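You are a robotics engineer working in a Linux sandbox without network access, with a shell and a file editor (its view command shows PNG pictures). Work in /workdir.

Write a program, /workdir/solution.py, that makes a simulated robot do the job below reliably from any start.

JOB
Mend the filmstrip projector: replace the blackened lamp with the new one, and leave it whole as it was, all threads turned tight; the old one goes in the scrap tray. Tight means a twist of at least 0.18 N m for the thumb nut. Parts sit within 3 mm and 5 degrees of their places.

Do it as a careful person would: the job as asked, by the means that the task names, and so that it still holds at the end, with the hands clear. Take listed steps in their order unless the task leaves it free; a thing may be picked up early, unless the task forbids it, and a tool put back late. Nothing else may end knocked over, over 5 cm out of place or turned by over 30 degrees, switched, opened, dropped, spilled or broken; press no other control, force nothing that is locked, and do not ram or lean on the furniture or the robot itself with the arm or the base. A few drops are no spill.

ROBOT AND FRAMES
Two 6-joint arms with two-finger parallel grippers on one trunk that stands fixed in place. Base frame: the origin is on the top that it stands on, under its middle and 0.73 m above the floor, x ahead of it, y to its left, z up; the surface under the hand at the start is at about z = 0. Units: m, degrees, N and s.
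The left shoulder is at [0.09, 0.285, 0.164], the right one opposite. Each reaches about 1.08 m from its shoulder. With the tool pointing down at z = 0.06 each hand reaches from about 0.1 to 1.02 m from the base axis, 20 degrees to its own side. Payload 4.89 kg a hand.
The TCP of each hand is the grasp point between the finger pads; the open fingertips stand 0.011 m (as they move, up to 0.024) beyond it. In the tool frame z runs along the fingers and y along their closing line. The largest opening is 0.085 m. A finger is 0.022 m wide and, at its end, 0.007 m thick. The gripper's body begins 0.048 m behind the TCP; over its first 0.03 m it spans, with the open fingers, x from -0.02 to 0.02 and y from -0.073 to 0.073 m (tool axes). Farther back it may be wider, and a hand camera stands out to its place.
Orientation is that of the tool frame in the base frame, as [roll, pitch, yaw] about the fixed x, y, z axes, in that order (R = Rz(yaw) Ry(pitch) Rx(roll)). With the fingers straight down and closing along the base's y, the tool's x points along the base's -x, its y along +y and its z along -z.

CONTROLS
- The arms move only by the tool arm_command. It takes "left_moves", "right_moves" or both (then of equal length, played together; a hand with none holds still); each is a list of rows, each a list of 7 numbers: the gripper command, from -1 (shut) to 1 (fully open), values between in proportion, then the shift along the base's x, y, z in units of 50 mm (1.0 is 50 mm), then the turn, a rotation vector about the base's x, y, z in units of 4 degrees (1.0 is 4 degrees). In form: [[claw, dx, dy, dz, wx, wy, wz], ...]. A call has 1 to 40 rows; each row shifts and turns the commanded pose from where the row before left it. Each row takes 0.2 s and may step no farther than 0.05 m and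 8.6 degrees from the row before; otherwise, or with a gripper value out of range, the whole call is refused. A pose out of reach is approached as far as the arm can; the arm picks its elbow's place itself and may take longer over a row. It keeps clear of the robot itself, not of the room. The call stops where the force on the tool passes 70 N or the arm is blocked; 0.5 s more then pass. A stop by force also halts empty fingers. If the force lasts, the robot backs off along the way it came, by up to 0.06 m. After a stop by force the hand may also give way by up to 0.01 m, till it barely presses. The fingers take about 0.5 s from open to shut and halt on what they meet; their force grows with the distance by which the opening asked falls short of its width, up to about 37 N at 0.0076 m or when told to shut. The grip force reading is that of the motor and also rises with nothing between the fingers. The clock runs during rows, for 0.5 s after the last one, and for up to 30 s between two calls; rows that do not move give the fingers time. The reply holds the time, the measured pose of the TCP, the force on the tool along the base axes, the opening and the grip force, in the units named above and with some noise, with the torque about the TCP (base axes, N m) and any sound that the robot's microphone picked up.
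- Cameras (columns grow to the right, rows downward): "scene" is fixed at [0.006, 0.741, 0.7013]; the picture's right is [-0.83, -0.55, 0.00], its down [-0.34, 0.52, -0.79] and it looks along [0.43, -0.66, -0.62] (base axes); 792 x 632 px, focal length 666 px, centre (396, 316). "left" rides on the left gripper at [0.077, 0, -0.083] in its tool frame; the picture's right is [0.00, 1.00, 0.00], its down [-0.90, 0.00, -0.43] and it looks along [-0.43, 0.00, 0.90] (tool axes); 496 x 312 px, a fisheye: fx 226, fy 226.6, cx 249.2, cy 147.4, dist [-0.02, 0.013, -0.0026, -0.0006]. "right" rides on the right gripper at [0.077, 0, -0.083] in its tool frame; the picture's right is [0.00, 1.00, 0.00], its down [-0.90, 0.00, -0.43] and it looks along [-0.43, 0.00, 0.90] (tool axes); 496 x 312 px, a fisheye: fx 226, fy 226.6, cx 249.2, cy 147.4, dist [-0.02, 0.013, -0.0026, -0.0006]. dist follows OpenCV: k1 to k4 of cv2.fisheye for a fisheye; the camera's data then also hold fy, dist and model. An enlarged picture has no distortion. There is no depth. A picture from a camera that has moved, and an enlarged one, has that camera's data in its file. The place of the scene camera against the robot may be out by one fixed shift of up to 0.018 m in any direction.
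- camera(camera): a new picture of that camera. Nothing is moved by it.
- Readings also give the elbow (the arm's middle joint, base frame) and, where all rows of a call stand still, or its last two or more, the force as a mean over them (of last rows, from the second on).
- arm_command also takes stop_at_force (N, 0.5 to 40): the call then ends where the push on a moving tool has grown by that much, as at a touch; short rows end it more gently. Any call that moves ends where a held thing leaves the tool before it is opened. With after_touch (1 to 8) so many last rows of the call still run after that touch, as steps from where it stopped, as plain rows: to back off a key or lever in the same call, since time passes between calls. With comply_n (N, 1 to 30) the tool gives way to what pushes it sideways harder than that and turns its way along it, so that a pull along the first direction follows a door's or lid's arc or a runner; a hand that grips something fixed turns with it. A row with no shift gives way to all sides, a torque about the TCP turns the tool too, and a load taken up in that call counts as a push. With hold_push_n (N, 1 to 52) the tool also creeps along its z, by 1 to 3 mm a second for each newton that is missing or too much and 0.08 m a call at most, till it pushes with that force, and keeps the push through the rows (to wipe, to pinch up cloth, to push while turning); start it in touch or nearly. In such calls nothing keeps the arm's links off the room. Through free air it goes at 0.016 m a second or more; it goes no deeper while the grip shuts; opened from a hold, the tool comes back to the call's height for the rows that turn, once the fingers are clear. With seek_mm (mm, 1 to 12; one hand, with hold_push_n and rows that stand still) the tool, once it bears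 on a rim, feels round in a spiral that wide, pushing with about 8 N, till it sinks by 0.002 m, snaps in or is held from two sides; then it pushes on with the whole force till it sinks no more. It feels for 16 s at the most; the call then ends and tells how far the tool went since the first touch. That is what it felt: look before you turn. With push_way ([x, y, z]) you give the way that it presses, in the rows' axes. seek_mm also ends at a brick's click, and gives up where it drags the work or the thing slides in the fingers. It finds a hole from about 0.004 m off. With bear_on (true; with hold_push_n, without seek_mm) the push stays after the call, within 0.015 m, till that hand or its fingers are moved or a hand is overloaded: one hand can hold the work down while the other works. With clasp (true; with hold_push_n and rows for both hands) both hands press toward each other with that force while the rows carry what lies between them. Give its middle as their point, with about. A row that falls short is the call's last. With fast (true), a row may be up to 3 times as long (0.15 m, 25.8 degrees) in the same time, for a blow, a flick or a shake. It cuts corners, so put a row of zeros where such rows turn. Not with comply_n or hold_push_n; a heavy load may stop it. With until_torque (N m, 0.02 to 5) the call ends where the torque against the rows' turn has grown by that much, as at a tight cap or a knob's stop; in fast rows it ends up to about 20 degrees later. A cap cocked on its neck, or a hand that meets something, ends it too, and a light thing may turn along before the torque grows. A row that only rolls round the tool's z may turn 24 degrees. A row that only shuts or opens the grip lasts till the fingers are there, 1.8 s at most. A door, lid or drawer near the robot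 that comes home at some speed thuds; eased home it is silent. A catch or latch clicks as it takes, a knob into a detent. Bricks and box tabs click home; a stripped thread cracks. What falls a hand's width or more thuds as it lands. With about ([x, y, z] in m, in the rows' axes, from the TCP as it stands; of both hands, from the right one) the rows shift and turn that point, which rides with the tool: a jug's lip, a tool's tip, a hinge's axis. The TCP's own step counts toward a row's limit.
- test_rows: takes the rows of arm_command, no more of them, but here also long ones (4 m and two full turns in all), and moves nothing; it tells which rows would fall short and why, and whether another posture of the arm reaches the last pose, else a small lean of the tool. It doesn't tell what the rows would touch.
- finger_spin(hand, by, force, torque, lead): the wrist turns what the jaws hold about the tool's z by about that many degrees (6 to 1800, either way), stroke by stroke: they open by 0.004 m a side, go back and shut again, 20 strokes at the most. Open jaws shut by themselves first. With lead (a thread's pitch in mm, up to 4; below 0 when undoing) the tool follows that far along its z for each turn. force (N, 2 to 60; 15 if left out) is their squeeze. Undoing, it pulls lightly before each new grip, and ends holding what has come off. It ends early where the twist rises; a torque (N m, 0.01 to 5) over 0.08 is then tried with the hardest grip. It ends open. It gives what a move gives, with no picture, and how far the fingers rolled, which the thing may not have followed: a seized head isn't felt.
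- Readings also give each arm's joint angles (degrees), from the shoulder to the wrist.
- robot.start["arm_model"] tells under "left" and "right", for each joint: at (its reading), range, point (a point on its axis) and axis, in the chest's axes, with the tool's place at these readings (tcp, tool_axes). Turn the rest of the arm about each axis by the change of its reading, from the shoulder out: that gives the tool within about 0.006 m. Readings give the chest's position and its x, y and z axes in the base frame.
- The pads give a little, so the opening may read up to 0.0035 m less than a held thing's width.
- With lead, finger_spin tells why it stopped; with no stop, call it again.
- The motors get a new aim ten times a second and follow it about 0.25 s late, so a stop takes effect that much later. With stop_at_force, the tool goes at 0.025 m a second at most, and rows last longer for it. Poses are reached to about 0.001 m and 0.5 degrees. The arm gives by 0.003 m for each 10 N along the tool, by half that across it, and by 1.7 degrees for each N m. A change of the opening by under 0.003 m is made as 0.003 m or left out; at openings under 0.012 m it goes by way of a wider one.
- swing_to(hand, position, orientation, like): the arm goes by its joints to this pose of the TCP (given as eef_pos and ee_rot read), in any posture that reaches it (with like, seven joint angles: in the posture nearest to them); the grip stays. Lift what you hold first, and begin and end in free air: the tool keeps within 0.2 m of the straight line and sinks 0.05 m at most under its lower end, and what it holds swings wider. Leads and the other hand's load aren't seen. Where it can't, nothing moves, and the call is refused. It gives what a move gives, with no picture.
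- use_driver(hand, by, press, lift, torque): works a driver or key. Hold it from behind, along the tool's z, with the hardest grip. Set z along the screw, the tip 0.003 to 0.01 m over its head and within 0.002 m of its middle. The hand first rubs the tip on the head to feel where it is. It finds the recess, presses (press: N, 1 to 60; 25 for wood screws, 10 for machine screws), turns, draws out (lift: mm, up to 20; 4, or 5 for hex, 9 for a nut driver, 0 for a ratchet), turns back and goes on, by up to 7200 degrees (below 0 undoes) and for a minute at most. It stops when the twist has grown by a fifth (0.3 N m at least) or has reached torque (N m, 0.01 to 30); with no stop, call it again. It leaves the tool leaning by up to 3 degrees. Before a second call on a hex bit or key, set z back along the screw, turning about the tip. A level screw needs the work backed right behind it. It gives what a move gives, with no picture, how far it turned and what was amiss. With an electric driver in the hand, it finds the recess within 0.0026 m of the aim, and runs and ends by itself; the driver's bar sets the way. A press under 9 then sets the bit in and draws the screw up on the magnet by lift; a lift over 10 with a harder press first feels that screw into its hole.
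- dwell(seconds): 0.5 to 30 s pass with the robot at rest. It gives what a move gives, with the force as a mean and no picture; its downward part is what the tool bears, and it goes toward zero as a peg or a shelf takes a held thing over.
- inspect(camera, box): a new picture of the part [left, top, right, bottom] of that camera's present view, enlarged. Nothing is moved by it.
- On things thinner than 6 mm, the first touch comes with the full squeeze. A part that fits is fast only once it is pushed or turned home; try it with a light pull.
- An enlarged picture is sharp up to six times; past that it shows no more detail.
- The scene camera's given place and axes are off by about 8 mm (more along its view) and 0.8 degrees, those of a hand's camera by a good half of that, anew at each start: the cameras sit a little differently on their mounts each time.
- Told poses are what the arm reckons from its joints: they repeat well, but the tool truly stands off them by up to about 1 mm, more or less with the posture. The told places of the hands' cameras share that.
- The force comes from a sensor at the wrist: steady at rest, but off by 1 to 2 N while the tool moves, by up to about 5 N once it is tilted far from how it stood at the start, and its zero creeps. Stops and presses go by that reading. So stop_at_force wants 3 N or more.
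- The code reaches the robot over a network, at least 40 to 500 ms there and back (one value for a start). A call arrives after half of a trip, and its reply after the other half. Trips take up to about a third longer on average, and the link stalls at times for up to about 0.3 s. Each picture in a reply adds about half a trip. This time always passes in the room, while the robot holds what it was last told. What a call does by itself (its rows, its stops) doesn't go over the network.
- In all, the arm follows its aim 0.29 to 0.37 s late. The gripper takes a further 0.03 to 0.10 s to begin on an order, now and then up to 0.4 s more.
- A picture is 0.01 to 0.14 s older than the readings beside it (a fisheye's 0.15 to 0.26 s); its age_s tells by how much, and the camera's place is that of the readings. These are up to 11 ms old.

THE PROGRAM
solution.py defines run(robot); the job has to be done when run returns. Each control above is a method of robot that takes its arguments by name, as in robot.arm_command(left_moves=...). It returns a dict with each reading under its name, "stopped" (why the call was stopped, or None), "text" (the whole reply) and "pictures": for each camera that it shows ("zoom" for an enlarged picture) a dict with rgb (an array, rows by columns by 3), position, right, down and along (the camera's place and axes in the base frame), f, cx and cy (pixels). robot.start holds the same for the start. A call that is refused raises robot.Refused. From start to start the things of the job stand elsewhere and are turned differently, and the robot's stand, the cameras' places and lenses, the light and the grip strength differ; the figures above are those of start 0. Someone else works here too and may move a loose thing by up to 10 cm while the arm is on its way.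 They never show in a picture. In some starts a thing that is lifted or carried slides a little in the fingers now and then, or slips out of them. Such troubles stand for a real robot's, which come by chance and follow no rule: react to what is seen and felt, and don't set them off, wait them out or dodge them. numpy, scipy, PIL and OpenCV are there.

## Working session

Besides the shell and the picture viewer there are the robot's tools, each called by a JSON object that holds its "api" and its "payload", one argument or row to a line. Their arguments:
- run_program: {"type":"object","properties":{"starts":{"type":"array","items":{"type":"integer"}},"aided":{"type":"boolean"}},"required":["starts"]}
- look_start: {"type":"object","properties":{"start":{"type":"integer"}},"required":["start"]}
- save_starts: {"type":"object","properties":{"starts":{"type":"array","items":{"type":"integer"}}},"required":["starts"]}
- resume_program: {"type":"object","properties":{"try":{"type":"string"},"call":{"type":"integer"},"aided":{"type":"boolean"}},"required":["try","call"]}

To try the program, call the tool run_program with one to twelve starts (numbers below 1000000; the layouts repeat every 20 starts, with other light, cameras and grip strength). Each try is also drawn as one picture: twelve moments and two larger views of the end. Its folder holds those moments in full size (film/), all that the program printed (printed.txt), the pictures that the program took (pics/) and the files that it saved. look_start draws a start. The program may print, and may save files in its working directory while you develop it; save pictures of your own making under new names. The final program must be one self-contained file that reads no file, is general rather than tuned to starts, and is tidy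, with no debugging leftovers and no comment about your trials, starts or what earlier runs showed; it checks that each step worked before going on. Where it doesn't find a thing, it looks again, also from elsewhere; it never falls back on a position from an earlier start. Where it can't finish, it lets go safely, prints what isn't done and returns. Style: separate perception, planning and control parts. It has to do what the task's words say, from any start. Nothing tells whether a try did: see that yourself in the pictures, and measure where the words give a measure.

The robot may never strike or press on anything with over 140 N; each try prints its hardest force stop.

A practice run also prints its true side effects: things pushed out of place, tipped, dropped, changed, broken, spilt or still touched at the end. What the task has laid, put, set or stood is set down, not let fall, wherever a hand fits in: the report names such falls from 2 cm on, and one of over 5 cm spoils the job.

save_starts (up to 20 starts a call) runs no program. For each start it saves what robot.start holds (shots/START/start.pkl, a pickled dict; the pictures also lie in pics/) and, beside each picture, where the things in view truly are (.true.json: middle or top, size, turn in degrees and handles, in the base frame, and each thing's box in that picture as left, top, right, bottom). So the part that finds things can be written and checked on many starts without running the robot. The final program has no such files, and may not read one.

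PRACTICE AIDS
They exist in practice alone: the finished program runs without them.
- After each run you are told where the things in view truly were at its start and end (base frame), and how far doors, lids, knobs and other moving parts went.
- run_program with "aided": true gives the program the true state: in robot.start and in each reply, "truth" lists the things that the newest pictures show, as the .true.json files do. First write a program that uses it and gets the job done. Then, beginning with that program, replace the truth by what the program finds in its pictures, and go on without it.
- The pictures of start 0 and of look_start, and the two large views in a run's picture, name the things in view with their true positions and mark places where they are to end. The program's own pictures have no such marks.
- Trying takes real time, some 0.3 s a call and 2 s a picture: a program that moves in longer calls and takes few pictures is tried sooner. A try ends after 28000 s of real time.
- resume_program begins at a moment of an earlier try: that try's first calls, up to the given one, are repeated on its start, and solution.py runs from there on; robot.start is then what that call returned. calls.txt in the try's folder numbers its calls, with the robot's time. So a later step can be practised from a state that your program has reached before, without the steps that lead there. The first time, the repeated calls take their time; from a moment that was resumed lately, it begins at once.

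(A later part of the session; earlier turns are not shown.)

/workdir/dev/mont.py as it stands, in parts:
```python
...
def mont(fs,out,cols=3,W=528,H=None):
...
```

```bash
cd /workdir && ls -la . dev src runs shots | head -120 && cat dev/lib1.py
```

```text
.:
total 48
drwxr-xr-x  8 agent agent 4096 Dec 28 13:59 .
drwxr-xr-x 22 root  root  4096 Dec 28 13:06 ..
drwxr-xr-x  2 agent agent 4096 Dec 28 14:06 dev
drwxr-xr-x  2 agent agent 4096 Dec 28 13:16 pics
drwxr-xr-x 22 agent agent 4096 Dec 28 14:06 runs
drwxr-xr-x 22 agent agent 4096 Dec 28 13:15 shots
-rw-r--r--  1 agent agent 9454 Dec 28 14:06 solution.py
drwxr-xr-x  2 agent agent 4096 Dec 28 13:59 src
drwxr-xr-x  3 agent agent 4096 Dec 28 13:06 start0

dev:
total 60
drwxr-xr-x 2 agent agent 4096 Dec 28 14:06 .
drwxr-xr-x 8 agent agent 4096 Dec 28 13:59 ..
-rw-r--r-- 1 agent agent  598 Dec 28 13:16 e1.py
-rw-r--r-- 1 agent agent  401 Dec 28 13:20 e2.py
-rw-r--r-- 1 agent agent 1373 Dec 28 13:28 e3.py
-rw-r--r-- 1 agent agent 1959 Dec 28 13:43 e4.py
-rw-r--r-- 1 agent agent  430 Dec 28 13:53 e5.py
-rw-r--r-- 1 agent agent  737 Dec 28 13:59 e6.py
-rw-r--r-- 1 agent agent  872 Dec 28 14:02 e7.py
-rw-r--r-- 1 agent agent 1303 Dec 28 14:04 e8.py
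-rw-r--r-- 1 agent agent 1642 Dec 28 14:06 e9.py
-rw-r--r-- 1 agent agent 2982 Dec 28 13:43 lib0.py
-rw-r--r-- 1 agent agent 7812 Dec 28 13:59 lib1.py
-rw-r--r-- 1 agent agent 1056 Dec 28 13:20 mont.py

runs:
total 88
drwxr-xr-x 22 agent agent 4096 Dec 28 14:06 .
drwxr-xr-x  8 agent agent 4096 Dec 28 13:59 ..
drwxr-xr-x  4 agent agent 4096 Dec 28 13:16 002_start2
drwxr-xr-x  4 agent agent 4096 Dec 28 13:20 003_start2
drwxr-xr-x  4 agent agent 4096 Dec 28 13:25 004_start2
drwxr-xr-x  4 agent agent 4096 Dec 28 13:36 005_start2
drwxr-xr-x  4 agent agent 4096 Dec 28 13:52 006_start2
drwxr-xr-x  4 agent agent 4096 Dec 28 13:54 007_start2
drwxr-xr-x  4 agent agent 4096 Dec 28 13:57 008_start0
drwxr-xr-x  4 agent agent 4096 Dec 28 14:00 009_start0
drwxr-xr-x  4 agent agent 4096 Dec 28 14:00 009_start1
drwxr-xr-x  4 agent agent 4096 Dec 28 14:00 009_start2
drwxr-xr-x  4 agent agent 4096 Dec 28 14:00 009_start3
drwxr-xr-x  4 agent agent 4096 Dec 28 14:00 009_start4
drwxr-xr-x  4 agent agent 4096 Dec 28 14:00 009_start5
drwxr-xr-x  4 agent agent 4096 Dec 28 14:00 009_start6
drwxr-xr-x  4 agent agent 4096 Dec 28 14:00 009_start7
drwxr-xr-x  4 agent agent 4096 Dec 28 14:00 009_start8
drwxr-xr-x  4 agent agent 4096 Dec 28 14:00 009_start9
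drwxr-xr-x  4 agent agent 4096 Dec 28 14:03 010_start2
drwxr-xr-x  4 agent agent 4096 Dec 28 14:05 011_start2
drwxr-xr-x  4 agent agent 4096 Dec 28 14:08 012_start2

shots:
total 88
drwxr-xr-x 22 agent agent 4096 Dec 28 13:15 .
drwxr-xr-x  8 agent agent 4096 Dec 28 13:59 ..
drwxr-xr-x  3 agent agent 4096 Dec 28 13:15 0
drwxr-xr-x  3 agent agent 4096 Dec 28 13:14 1
drwxr-xr-x  3 agent agent 4096 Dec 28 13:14 10
drwxr-xr-x  3 agent agent 4096 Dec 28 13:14 11
drwxr-xr-x  3 agent agent 4096 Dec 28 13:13 12
drwxr-xr-x  3 agent agent 4096 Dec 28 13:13 13
drwxr-xr-x  3 agent agent 4096 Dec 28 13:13 14
drwxr-xr-x  3 agent agent 4096 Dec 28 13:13 15
drwxr-xr-x  3 agent agent 4096 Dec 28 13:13 16
drwxr-xr-x  3 agent agent 4096 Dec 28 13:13 17
drwxr-xr-x  3 agent agent 4096 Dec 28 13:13 18
drwxr-xr-x  3 agent agent 4096 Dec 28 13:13 19
drwxr-xr-x  3 agent agent 4096 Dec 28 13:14 2
drwxr-xr-x  3 agent agent 4096 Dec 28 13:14 3
drwxr-xr-x  3 agent agent 4096 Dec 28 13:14 4
drwxr-xr-x  3 agent agent 4096 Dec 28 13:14 5
drwxr-xr-x  3 agent agent 4096 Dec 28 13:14 6
drwxr-xr-x  3 agent agent 4096 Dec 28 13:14 7
drwxr-xr-x  3 agent agent 4096 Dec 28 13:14 8
drwxr-xr-x  3 agent agent 4096 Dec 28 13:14 9

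src:
total 8
drwxr-xr-x 2 agent agent 4096 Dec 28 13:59 .
drwxr-xr-x 8 agent agent 4096 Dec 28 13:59 ..
import numpy as np, pickle, time, cv2
from scipy.spatial.transform import Rotation
np.set_printoptions(precision=4, suppress=True, linewidth=200)
def pose(p=(0,0,0), R=None):
    T=np.eye(4); T[:3,3]=p
    if R is not None: T[:3,:3]=R
    return T
def rot(v): return cv2.Rodrigues(np.radians(np.asarray(v,float)))[0]
def rotvec(R): return Rotation.from_matrix(R).as_rotvec(degrees=True)
def rz(a): return rot([0,0,a])
def ry(a): return rot([0,a,0])
def rx(a): return rot([a,0,0])
DOWN=np.diag([-1.,1,-1])
def down(yaw=0,pitch=0,roll=0): return rz(yaw)@DOWN@ry(pitch)@rx(roll)
class Chain:
    def __init__(s,start,hand):
        m=start['arm_model'][hand]
        s.used=[i for i,a in enumerate(m['axis']) if np.linalg.norm(a)>0.5]
        ch=np.array(start['chest position'])
        s.points=np.array(m['point'])[s.used]+ch
        ax=np.array(m['axis'])[s.used]; s.axes=ax/np.linalg.norm(ax,axis=1)[:,None]
        s.rest=np.array(m['at'])[s.used]; s.limits=np.array(m['range'])[s.used]
        s.tool=pose(np.array(m['tcp'])+ch,Rotation.from_matrix(np.array(m['tool_axes']).T).as_matrix())
    def forward(s,q):
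        T=np.eye(4); P=[];A=[]
        for p,a,d in zip(s.points,s.axes,q-s.rest):
            P.append(T[:3,:3]@p+T[:3,3]); A.append(T[:3,:3]@a)
            R=rot(a*d); T=T@pose(p-R@p,R)
        return T@s.tool,np.array(P),np.array(A)
    def solve(s,T,q):
        for _ in range(12):
            C,P,A=s.forward(q)
            e=np.r_[T[:3,3]-C[:3,3],cv2.Rodrigues(T[:3,:3]@C[:3,:3].T)[0].ravel()]
            if np.abs(e).max()<2e-4: return q if np.all((q>s.limits[:,0]+3)&(q<s.limits[:,1]-3)) else None
            J=np.c_[np.cross(A,C[:3,3]-P),A].T
            q=q+np.degrees(np.clip(np.linalg.solve(J.T@J+1e-6*np.eye(6),J.T@e),-.5,.5))
        return None
    def follow(s,path,q):
        for T in path:
            q=s.solve(T,q)
            if q is None: return None
        return q
def paths(A,B,step=0.04):
    za,zb=A[:3,2],B[:3,2]; n=np.cross(za,zb); sn=np.linalg.norm(n)
    swing=n/max(sn,1e-12)*np.degrees(np.arctan2(sn,za@zb))
    M=(rot(swing)@A[:3,:3]).T@B[:3,:3]; tw=np.degrees(np.arctan2(M[1,0],M[0,0]))
    d=B[:3,3]-A[:3,3]
    for t in (tw,tw-np.copysign(360,tw)):
        k=max(1,int(np.ceil(max(np.linalg.norm(d)/step,np.hypot(np.linalg.norm(swing),t)/8))))
        yield [pose(A[:3,3]+d*u,rot(swing*u)@A[:3,:3]@rz(t*u)) for u in np.arange(1,k+1)/k]
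class X:
    def __init__(s, robot):
        s.r=robot; s.last=dict(robot.start); s.grip={h:(1.0 if robot.start[h+'_grip_width']>0.08 else -1.0 if robot.start[h+'_finger_force']>10 else robot.start[h+'_grip_width']/0.0425-1) for h in('left','right')}; s.n=0
        st=robot.start
        if 'arm_model' not in st: st=MODEL
        s.ch={h:Chain(st,h) for h in('left','right')}
    def call(s,name,quiet=False,**k):
        r=getattr(s.r,name)(**k); s.n+=1
        s.last.update(r)
        if not quiet:
            hs=[h for h in('left','right') if h+'_moves' in k or k.get('hand')==h] or ['left']
            extra=[l[:200] for l in r['text'].split('\n') if not l.startswith(('left_','right_','chest','time:','left joints allow','right joints allow'))]
            for h in hs:
                if h+'_eef_pos' in r: print(s.n,name[:6],r.get('time'),h[0],r[h+'_eef_pos'],r[h+'_ee_rot'],'F',r[h+'_contact_force'],'T',r[h+'_torque'],'w',r[h+'_grip_width'],r[h+'_finger_force'],*extra)
        return r
    def pose(s,h): return pose(s.last[h+'_eef_pos'],Rotation.from_euler('xyz',s.last[h+'_ee_rot'],degrees=True).as_matrix())
    def q(s,h): return np.array(s.last[h+'_joint angles'])[s.ch[h].used]
    def rows(s,h,A,path):
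        out=[]
        for B in path:
            out.append([s.grip[h],*map(float,(B[:3,3]-A[:3,3])/0.05),*map(float,rotvec(B[:3,:3]@A[:3,:3].T)/4)]); A=B
        return out
    def move(s,h,p=None,R=None,g=None,step=0.04,d=None,hold=0,fine=0,**k):
        A=s.pose(h); B=A.copy()
        if g is not None: s.grip[h]=float(np.clip(g/0.0425-1,-1,1))
        if p is not None: B[:3,3]=p
        if d is not None: B[:3,3]+=d
        if R is not None: B[:3,:3]=R
        for path in paths(A,B,step):
            if s.ch[h].follow(path,s.q(h)) is not None: break
        else: raise RuntimeError('no path %s'%B)
        rows=s.rows(h,A,path)+[[s.grip[h],0,0,0,0,0,0]]*hold
        for i in range(0,len(rows),40): r=s.call('arm_command',**{h+'_moves':rows[i:i+40]},**k)
        if 'out of reach' in r['text']: raise RuntimeError('short')
        for i in range(fine): r=s.move(h,B[:3,3],B[:3,:3],hold=1)
        return r
    def jaw(s,h,w,n=1):
        s.grip[h]=float(np.clip(w/0.085*2-1,-1,1))
        return s.call('arm_command',**{h+'_moves':[[s.grip[h],0,0,0,0,0,0]]*n})
    def snap(s,name,c,box=None):
        r=s.call('camera',quiet=True,camera=c) if box is None else s.call('inspect',quiet=True,camera=c,box=box)
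        p=list(r['pictures'].values())[0]
        cv2.imwrite(f'{s.n:03d}_{name}.png',p['rgb'][:,:,::-1])
        pickle.dump((p,{k:v for k,v in s.last.items() if k!='pictures'}),open(f'{s.n:03d}_{name}.pkl','wb'))
        return r
    def tr(s,r,*names):
        for t in r.get('truth',[]):
            if 'centre' in t and (not names or any(n in t['name'] for n in names)): print('   T',t['name'],t['centre'],t.get('yaw'),t.get('tilt'))
    def boxat(x,h,P,half):
        T=x.pose(h)
        c=T[:3,:3].T@(np.array(P)-T[:3,3])-np.array([0.077,0,-0.083])
        v=np.array([c[1],c@[-0.9025,0,-0.4307],c@[-0.4307,0,0.9025]])
        r=np.hypot(v[0],v[1]); th=np.arctan2(r,v[2])
        u=249+226*th*v[0]/max(r,1e-9); w=147+226*th*v[1]/max(r,1e-9)
        s=min(150,max(42,226*half/np.linalg.norm(v)))
        u=np.clip(u,s,496-s); w=np.clip(w,s,312-s)
        return [int(u-s),int(w-s),int(u+s),int(w+s)]
    def zoom(x,name,h,P,half): return x.snap(name,h,x.boxat(h,P,half))
    def scene(x,name,P,half):
        c=x.r.start['pictures'].get('scene') if 'pictures' in x.r.start else None
        if c is None:
            if not hasattr(x,'sc'): x.sc=x.call('camera',quiet=True,camera='scene')['pictures']['scene']
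            c=x.sc
        d=np.array(P)-c['position']; z=d@c['along']; u=c['cx']+c['f']*(d@c['right'])/z; v=c['cy']+c['f']*(d@c['down'])/z; k=c['f']*half/z
        return x.snap(name,'scene',[int(max(0,u-k*1.25)),int(max(0,v-k)),int(min(792,u+k*1.25)),int(min(632,v+k))])
MODEL={'arm_model': {'left': {'at': [-12.48, 10.2, 0.01, 80.43, 90.59, 90.01, -12.46], 'range': [[-170.0, 170.0], [-95.0, 112.0], [0.0, 0.0], [2.0, 164.0], [-66.0, 273.0], [-170.0, 170.0], [-175.0, 175.0]], 'point': [[0.06, 0.42, 0.0], [0.0898, 0.2853, 0.0], [0.0898, 0.2853, 0.0], [0.135, 0.4294, 0.4183], [0.5177, 0.5141, 0.414], [0.5451, 0.3901, 0.414], [0.6427, 0.4117, 0.3139]], 'axis': [[0.0, 0.0, -1.0], [-0.216, 0.9764, 0.0], [0.0, 0.0, 0.0], [-0.216, 0.9764, 0.0], [0.216, -0.9764, 0.0], [0.9764, 0.216, -0.0007], [0.0007, 0.0, 1.0]], 'slides': [False, False, False, False, False, False, False], 'tcp': [0.6426, 0.4117, 0.1719], 'tool_axes': [[-1.0, -0.0003, 0.0007], [-0.0003, 1.0, 0.0], [-0.0007, 0.0, -1.0]]}, 'right': {'at': [20.02, -2.77, 0.0, 87.1, 84.39, 90.0, 20.01], 'range': [[-170.0, 170.0], [-95.0, 112.0], [0.0, 0.0], [2.0, 164.0], [-66.0, 273.0], [-170.0, 170.0], [-175.0, 175.0]], 'point': [[0.06, -0.42, 0.0], [0.0128, -0.2903, 0.0], [0.0128, -0.2903, 0.0], [0.0383, -0.4205, 0.4245], [0.4048, -0.2869, 0.4632], [0.3613, -0.1676, 0.4632], [0.4554, -0.1333, 0.3633]], 'axis': [[0.0, 0.0, 1.0], [-0.3424, 0.9396, 0.0], [0.0, 0.0, 0.0], [-0.3424, 0.9396, 0.0], [0.3424, -0.9396, 0.0], [-0.9396, -0.3424, -0.001], [0.0009, 0.0004, -1.0]], 'slides': [False, False, False, False, False, False, False], 'tcp': [0.4555, -0.1332, 0.2213], 'tool_axes': [[-1.0, -0.0001, -0.0009], [-0.0001, 1.0, 0.0004], [0.0009, 0.0004, -1.0]]}}, 'chest position': [-0.0, 0.0001, 0.1641]}
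```

```bash
cd /workdir && cat dev/mont.py && for i in 2 3 4 6 7 8 9; do echo "--- e$i"; cat dev/e$i.py; done; ls runs/009_start1 runs/005_start2 runs/006_start2 runs/010_start2 runs/011_start2 runs/012_start2 | grep -v pkl; cat shots/2/pics/*scene*.true.json | head -c 5000
```

```text
import cv2,sys,glob,numpy as np,os
def mont(fs,out,cols=3,W=528,H=None):
    ims=[cv2.imread(f) for f in fs]
    H=H or max(int(i.shape[0]*W/i.shape[1]) for i in ims)
    ts=[]
    for f,i in zip(fs,ims):
        s=min(W/i.shape[1],H/i.shape[0]); i=cv2.resize(i,None,fx=s,fy=s,interpolation=cv2.INTER_AREA if s<1 else cv2.INTER_CUBIC)
        t=np.zeros((H,W,3),np.uint8); t[:i.shape[0],:i.shape[1]]=i[:H,:W]
        cv2.putText(t,os.path.basename(f)[:-4],(3,14),0,0.5,(0,255,255),1); ts.append(t)
    while len(ts)%cols: ts.append(np.zeros_like(ts[0]))
    cv2.imwrite(out,np.vstack([np.hstack(ts[i:i+cols]) for i in range(0,len(ts),cols)]))
if __name__=='__main__':
    run=sys.argv[1]; d=glob.glob(f'/workdir/runs/{run}*')[0]
    cols=int(sys.argv[2]); W=int(sys.argv[3])
    if len(sys.argv)>4: fs=sum([sorted(glob.glob(f'{d}/pics/{int(a):03d}_*.png')) if a.isdigit() else sorted(glob.glob(f'{d}/{a}')) for a in sys.argv[4:]],[])
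    else: fs=[f for f in sorted(glob.glob(d+'/pics/*.png')) if '000_' not in f]
    mont(fs,'/workdir/pics/a.png',cols,W)
--- e2
def nuts(x):
    r=x.call('inspect',quiet=True,camera='scene',box=[320,320,540,550])
    for t in r['truth']:
        if t['name'] in('thumb nut',): print('   T',t['centre'],t['yaw'],t['tilt'],t['foot_top_z'])
def run(robot):
    x=X(robot)
    h='left'
    for i in range(6):
        r=x.call('finger_spin',hand=h,by=-720,force=30,lead=-1.0)
        nuts(x)
        if r[h+'_grip_width']<0.03: break
--- e3
SB=[320,320,540,550]
def run(robot):
    x=X(robot)
    h='left'; x.grip[h]=-1
    x.move(h,d=[0,0,0.03],step=0.01)
    x.snap('nutheld',h,[190,120,310,240]); x.snap('sc','scene',SB)
    x.move(h,[0.2,0.25,0.2],down(0))
    x.move(h,[0.2,0.25,0.035])
    x.move(h,[0.2,0.25,0.018],stop_at_force=4,step=0.004)
    x.jaw(h,0.045)
    x.move(h,[0.2,0.25,0.2])
    x.move(h,[0.372,0.12,0.2])
    x.move(h,[0.372,0.12,0.160],step=0.01)
    for i in range(6):
        r=x.call('finger_spin',hand=h,by=-1800,force=30,lead=-1.0)
        if r[h+'_grip_width']<0.03: break
    x.grip[h]=-1
    x.move(h,d=[0,0,0.03],step=0.01)
    x.move(h,[0.2,0.31,0.2],down(0))
    x.move(h,[0.2,0.31,0.035])
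    x.move(h,[0.2,0.31,0.018],stop_at_force=4,step=0.004)
    x.jaw(h,0.045)
    x.move(h,[0.2,0.31,0.2])
    x.move(h,[0.33,0.12,0.22],g=1)
    x.snap('hood',h,[170,60,330,220]); x.tr(x.snap('sc','scene',SB))
    x.move(h,[0.33,0.12,0.135],step=0.01)
    x.jaw(h,0.0)
    x.snap('hoodheld',h)
    x.move(h,d=[0,0,0.03],step=0.005)
    x.move(h,d=[0,0,0.11],step=0.01)
    x.tr(x.snap('sc','scene',SB))
    x.move(h,[0.36,0.30,0.27])
    x.move(h,[0.36,0.30,0.115])
    x.move(h,[0.36,0.30,0.095],stop_at_force=4,step=0.004)
    x.jaw(h,0.085)
    x.move(h,[0.36,0.30,0.25])
    x.tr(x.snap('sc','scene',SB))
    x.move(h,[0.33,0.12,0.22],g=1)
    x.tr(x.snap('open',h,[170,60,330,220]))
--- e4
SB=[350,340,510,500]
def run(robot):
    x=X(robot)
    h='left'; x.grip[h]=1
    p,R=x.pose(h)
    for tgt in ([0.2,0.25,0.02],[0.25,0.25,0.02],[0.3,0.3,0.02],[0.18,0.15,0.02],[0.14,0.05,0.02],[0.18,-0.2,0.02],[0.3,-0.28,0.02],[0.45,-0.2,0.02]):
        d1=np.array([tgt[0],tgt[1],p[2]])-p; d2=np.array([0,0,tgt[2]-p[2]])
        r=robot.test_rows(left_moves=[[1,*map(float,d1/0.05),0,0,0],[1,*map(float,d2/0.05),0,0,0]])
        print(tgt,{k:v for k,v in r.items() if k!='truth'})
    x.move(h,[0.33,0.12,0.19],down(0),g=0.0)
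    x.snap('bar',h,[180,80,320,220])
    x.move(h,[0.33,0.12,0.142],step=0.01)
    x.jaw(h,0.0)
    x.snap('barheld',h,[150,100,350,300])
    x.move(h,d=[0,0,0.045],step=0.005)
    x.tr(x.snap('sc','scene',SB),'bar')
    x.snap('barheld',h,[150,100,350,300])
    x.move(h,[0.19,0.12,0.19])
    x.move(h,[0.19,0.12,0.04])
    x.move(h,[0.19,0.12,0.025],stop_at_force=4,step=0.004)
    x.jaw(h,0.04)
    x.move(h,[0.19,0.12,0.10])
    x.tr(x.snap('bar',h,[170,70,330,230]),'bar')
    x.move(h,[0.19,0.12,0.2])
    x.move(h,[0.33,0.12,0.2],g=0.6)
    x.snap('chim',h,[180,80,320,220]); x.snap('sc','scene',SB)
    x.move(h,[0.33,0.12,0.115],step=0.01)
    x.jaw(h,0.0)
    x.snap('chimheld',h,[150,100,350,300])
    x.move(h,d=[0,0,0.08],step=0.005)
    x.tr(x.snap('sc','scene',SB),'chim','black')
    x.move(h,d=[0,0,0.05])
    x.snap('chimheld',h,[150,60,350,260])
    x.move(h,[0.17,0.02,0.245])
    x.move(h,[0.17,0.02,0.09])
    x.move(h,[0.17,0.02,0.07],stop_at_force=4,step=0.004)
    x.jaw(h,0.07)
    x.move(h,[0.17,0.02,0.15])
    x.tr(x.snap('chim',h,[170,70,330,230]),'chim')
    x.move(h,[0.17,0.02,0.2])
    x.move(h,[0.33,0.12,0.18],g=0.1)
    x.snap('lamp',h,[180,70,320,210]); x.snap('sc','scene',SB)
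    x.move(h,[0.33,0.12,0.10],step=0.01)
    x.jaw(h,0.0)
    x.snap('lampheld',h,[170,100,330,260])
    for i in range(5): x.move(h,d=[0,0,0.003],step=0.003,hold=2)
    x.tr(x.snap('sc','scene',SB),'chim','black')
--- e6
def run(robot):
    x=X(robot); h='left'
    x.move('right',d=[0,0,0.42-x.pose('right')[2,3]])
    x.move('right',[0.45,-0.55,0.42])
    x.move(h,d=[0,0,0.42-x.pose(h)[2,3]])
    x.move(h,[0.37,0.0,0.36],down(0,20))
    r=x.snap('over',h)
    T={t['name']:t for t in r['truth'] if 'centre' in t}
    x.snap('overz',h,[100,0,400,220])
    for yaw,z,pit in((0,0.22,0),(-110,0.22,0),(110,0.22,0),(0,0.30,15)):
        x.move(h,[0.33,0.12,z],down(yaw,pit),hold=1)
        x.zoom('cal',h,[0.33,0.11,0.134],0.075)
    L=T['new lamp']['centre']
    x.move(h,[L[0],L[1],0.22],down(0,15),hold=1)
    x.zoom('lampw',h,L,0.13)
    for yaw in(0,-90):
        x.move(h,[L[0],L[1],0.12],down(yaw,0),hold=1,fine=yaw==0)
        x.zoom('lamp',h,L,0.06)
--- e7
def run(robot):
    x=X(robot); h='left'
    x.move('right',d=[0,0,0.11]); x.move('right',[0.45,-0.55,0.42])
    x.move(h,d=[0,0,0.12])
    for i in range(2): x.call('dwell',seconds=1.0)
    x.move(h,d=[0,0,0],hold=2)
    x.move(h,d=[0.0005,0,0],hold=2)
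    x.move(h,d=[0.0005,0,0],hold=2)
    x.call('dwell',seconds=1.0)
    x.zoom('old',h,x.pose(h)[:3,3]-[0,0,0.03],0.045)
    x.move(h,[0.43,-0.173,0.24])
    x.move(h,[0.43,-0.173,0.075])
    x.move(h,d=[0,0,-0.025],stop_at_force=3,step=0.002)
    x.scene('sc',[0.5,-0.05,0.2],0.2)
    x.jaw(h,0.04)
    x.move(h,d=[0,0,0.1],step=0.02)
    x.tr(x.scene('sc',[0.43,-0.173,0.03],0.06),'lamp')
    # new lamp: centre (.292,-.143,.023), base toward (-x, +y)
    a=np.array([np.cos(np.radians(153-180)),np.sin(np.radians(153-180)),0])
    x.move(h,[0.292,-0.143,0.12],down(0))
    x.zoom('new',h,[0.292,-0.143,0.023],0.05)
--- e8
def run(robot):
    x=X(robot); h='left'
    L=np.array([0.292,-0.143,0.023])
    R=down(63)   # tool y toward base
    print(R[:,1])
    x.move(h,[L[0],L[1],0.08],R,g=0.078)
    x.move(h,[L[0],L[1],0.034],step=0.01)
    x.jaw(h,0.0)
    x.move(h,d=[0,0,0.03],step=0.01)
    x.zoom('len',h,x.pose(h)[:3,3]-[0,0,0.01],0.05)
    x.move(h,[0.31,-0.09,0.06],down(-90))
    x.move(h,[0.31,-0.09,0.033])
    x.move(h,d=[0,0,-0.02],stop_at_force=3,step=0.002)
    x.jaw(h,0.078)
    x.move(h,d=[0,0,0.1],step=0.02)
    x.tr(x.scene('sc',[0.31,-0.09,0.03],0.06),'new')
    R=down(180,50); G=np.array([0.302,-0.09,0.0125]); p=G-R@[-0.004,0,0.0148]
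    x.move(h,p-R[:,2]*0.07+[0,0,0.05],R,g=0.045)
    x.move(h,p-R[:,2]*0.05)
    x.zoom('pre',h,G,0.05)
    x.move(h,p,step=0.01)
    x.jaw(h,0)
    x.move(h,d=[0,0,0.05],step=0.01)
    x.zoom('held',h,G+[0.008,0,0.05],0.05)
    x.move(h,[0.3,-0.09,0.2])
    R=down(0,-40); G=np.array([0.31,-0.09,0.039]); p=G-R@[-0.004,0,0.0148]
    x.move(h,[0.3,-0.09,0.2],R)
    x.move(h,p+[0,0,0.008])
    x.move(h,d=[0,0,-0.02],stop_at_force=3,step=0.002)
    x.tr(x.zoom('stand',h,G,0.05),'new')
    x.jaw(h,0.045)
    x.move(h,d=-R[:,2]*0.06,step=0.01)
    x.tr(x.zoom('stand',h,G,0.05),'new')
    x.move(h,[0.31,-0.09,0.14],down(0))
    x.tr(x.zoom('top',h,G,0.05),'new')
--- e9
def feel(x,h,z,name):
    p=x.pose(h)[:3,3]
    x.move(h,[p[0],p[1],z],stop_at_force=5,step=0.004)
def run(robot):
    x=X(robot); h='left'
    x.move(h,[0.311,-0.089,0.059],g=0.04,step=0.01)
    x.jaw(h,0)
    x.move(h,d=[0,0,0.13],step=0.02)
    x.zoom('lampheld',h,x.pose(h)[:3,3]-[0,0,0.03],0.045)
    x.move(h,[0.33,0.12,0.23])
    x.move(h,[0.3315,0.12,0.125],step=0.02)
    feel(x,h,0.095,'l')
    x.call('arm_command',left_moves=[[-1,0,0,0,0,0,0]]*10,hold_push_n=25,seek_mm=4)
    x.tr(x.scene('sc',[0.33,0.12,0.08],0.06),'new')
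    x.jaw(h,0.038)
    x.move(h,d=[0,0,0.12])
    print('chimney')
    x.move(h,[0.171,0.02,0.2],g=0.07); x.move(h,[0.171,0.02,0.08],step=0.02); x.jaw(h,0)
    x.move(h,[0.171,0.02,0.25]); x.move(h,[0.33,0.12,0.25]); x.move(h,[0.3315,0.12,0.135],step=0.02)
    feel(x,h,0.11,'c')
    x.tr(x.scene('sc',[0.33,0.12,0.08],0.06),'chim')
    x.jaw(h,0.065); x.move(h,d=[0,0,0.1])
    x.tr(x.scene('sc',[0.33,0.12,0.08],0.06),'chim')
    print('bar')
    x.move(h,[0.19,0.12,0.2],g=0.04); x.move(h,[0.19,0.12,0.031],step=0.02); x.jaw(h,0)
    x.move(h,[0.19,0.12,0.2]); x.move(h,[0.33,0.1215,0.19])
    feel(x,h,0.135,'b')
    x.tr(x.scene('sc',[0.33,0.12,0.08],0.06),'bar')
    x.jaw(h,0.04); x.move(h,d=[0,0,0.1])
    print('hood')
    x.move(h,[0.361,0.3,0.22],g=0.085); x.move(h,[0.361,0.3,0.105],step=0.02); x.jaw(h,0)
    x.move(h,[0.361,0.3,0.28]); x.move(h,[0.3315,0.12,0.28]); x.move(h,[0.3315,0.12,0.26])
    feel(x,h,0.13,'h')
    x.tr(x.scene('sc',[0.33,0.12,0.08],0.08),'hood','bar')
    x.jaw(h,0.085); x.move(h,d=[0,0,0.1])
    x.tr(x.scene('sc',[0.33,0.12,0.08],0.08),'hood','bar','chim','new')
runs/005_start2:
002_nutheld.png
003_sc.png
022_hood.png
023_sc.png
026_hoodheld.png
029_sc.png
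035_sc.png
037_open.png
calls.txt
film
film.png
pics
printed.txt
solution.py

runs/006_start2:
002_bar.png
005_barheld.png
007_sc.png
008_barheld.png
014_bar.png
017_chim.png
018_sc.png
021_chimheld.png
023_sc.png
025_chimheld.png
031_chim.png
034_lamp.png
035_sc.png
038_lampheld.png
044_sc.png
calls.txt
film
film.png
pics
printed.txt
solution.py

runs/009_start1:
005_over.png
006_overz.png
008_cal.png
010_cal.png
012_cal.png
014_cal.png
016_lampw.png
019_lamp.png
021_lamp.png
calls.txt
film
film.png
pics
printed.txt
solution.py

runs/010_start2:
010_old.png
015_sc.png
018_sc.png
020_new.png
calls.txt
film
film.png
pics
printed.txt
solution.py

runs/011_start2:
005_len.png
012_sc.png
015_pre.png
019_held.png
024_stand.png
027_stand.png
029_top.png
calls.txt
film
film.png
pics
printed.txt
solution.py

runs/012_start2:
004_lampheld.png
010_sc.png
020_sc.png
023_sc.png
030_sc.png
040_sc.png
043_sc.png
calls.txt
film
film.png
pics
printed.txt
solution.py
{"time_s": 0.0, "things": [{"name": "filmstrip projector", "centre": [0.33, 0.065, 0.075], "size": [0.2, 0.125, 0.15], "yaw": -90.0, "tilt": 0, "foot_top_z": [0.0, 0.15], "box": [332, 349, 525, 542]}, {"name": "lamp hood", "centre": [0.33, 0.12, 0.082], "size": [0.058, 0.11, 0.104], "yaw": -90.0, "tilt": 0, "foot_top_z": [0.03, 0.134], "box": [342, 360, 475, 510]}, {"name": "new lamp", "centre": [0.292, -0.143, 0.023], "size": [0.025, 0.025, 0.062], "yaw": 153.0, "tilt": 90, "foot_top_z": [0.01, 0.035], "box": [521, 342, 563, 378]}, {"name": "thumb nut", "centre": [0.288, 0.12, 0.141], "size": [0.027, 0.027, 0.014], "yaw": -90.0, "tilt": 0, "foot_top_z": [0.134, 0.148], "box": [434, 381, 464, 408]}, {"name": "thumb nut", "centre": [0.372, 0.12, 0.141], "size": [0.027, 0.027, 0.014], "yaw": -90.0, "tilt": 0, "foot_top_z": [0.134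, 0.148], "box": [355, 355, 384, 380]}, {"name": "scrap tray", "top": [0.44, -0.173, 0.004], "size": [0.1, 0.08], "yaw": -61.0}, {"name": "projector leaflet", "centre": [0.576, 0.149, 0.133], "size": [0.42, 0.193, 0.265], "yaw": -98.0, "tilt": 0, "foot_top_z": [0.0, 0.265], "box": [0, 140, 379, 595]}, {"name": "scrap tray", "centre": [0.44, -0.173, 0.011], "size": [0.11, 0.09, 0.022], "yaw": -61.0, "tilt": 0, "foot_top_z": [0.0, 0.022], "box": [408, 294, 480, 352]}, {"name": "lamp holder", "centre": [0.294, -0.185, 0.011], "size": [0.08, 0.08, 0.022], "yaw": -113.0, "tilt": 0, "foot_top_z": [0.0, 0.022], "box": [506, 327, 597, 382]}]}
```

View /workdir/start0/pics/000_scene.png

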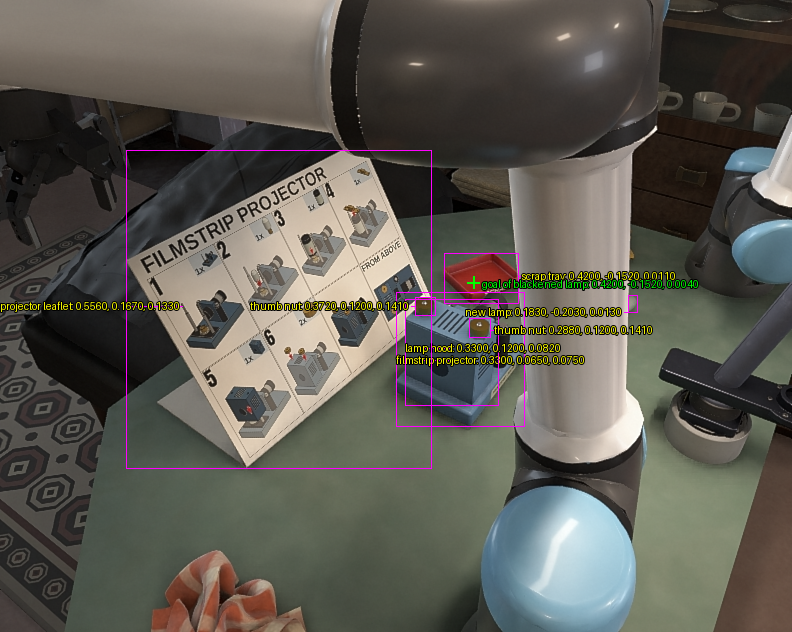

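```bash
cd /workdir && python3 -c "
import sys; sys.path.insert(0,'dev')
from mont import mont
import glob
mont(sorted(glob.glob('runs/009_start*/005_over.png')),'pics/a.png',3,600)
mont(sorted(glob.glob('runs/009_start[1235]/*_cal.png')),'pics/b.png',4,450)
"
```

```text
(no output)
```

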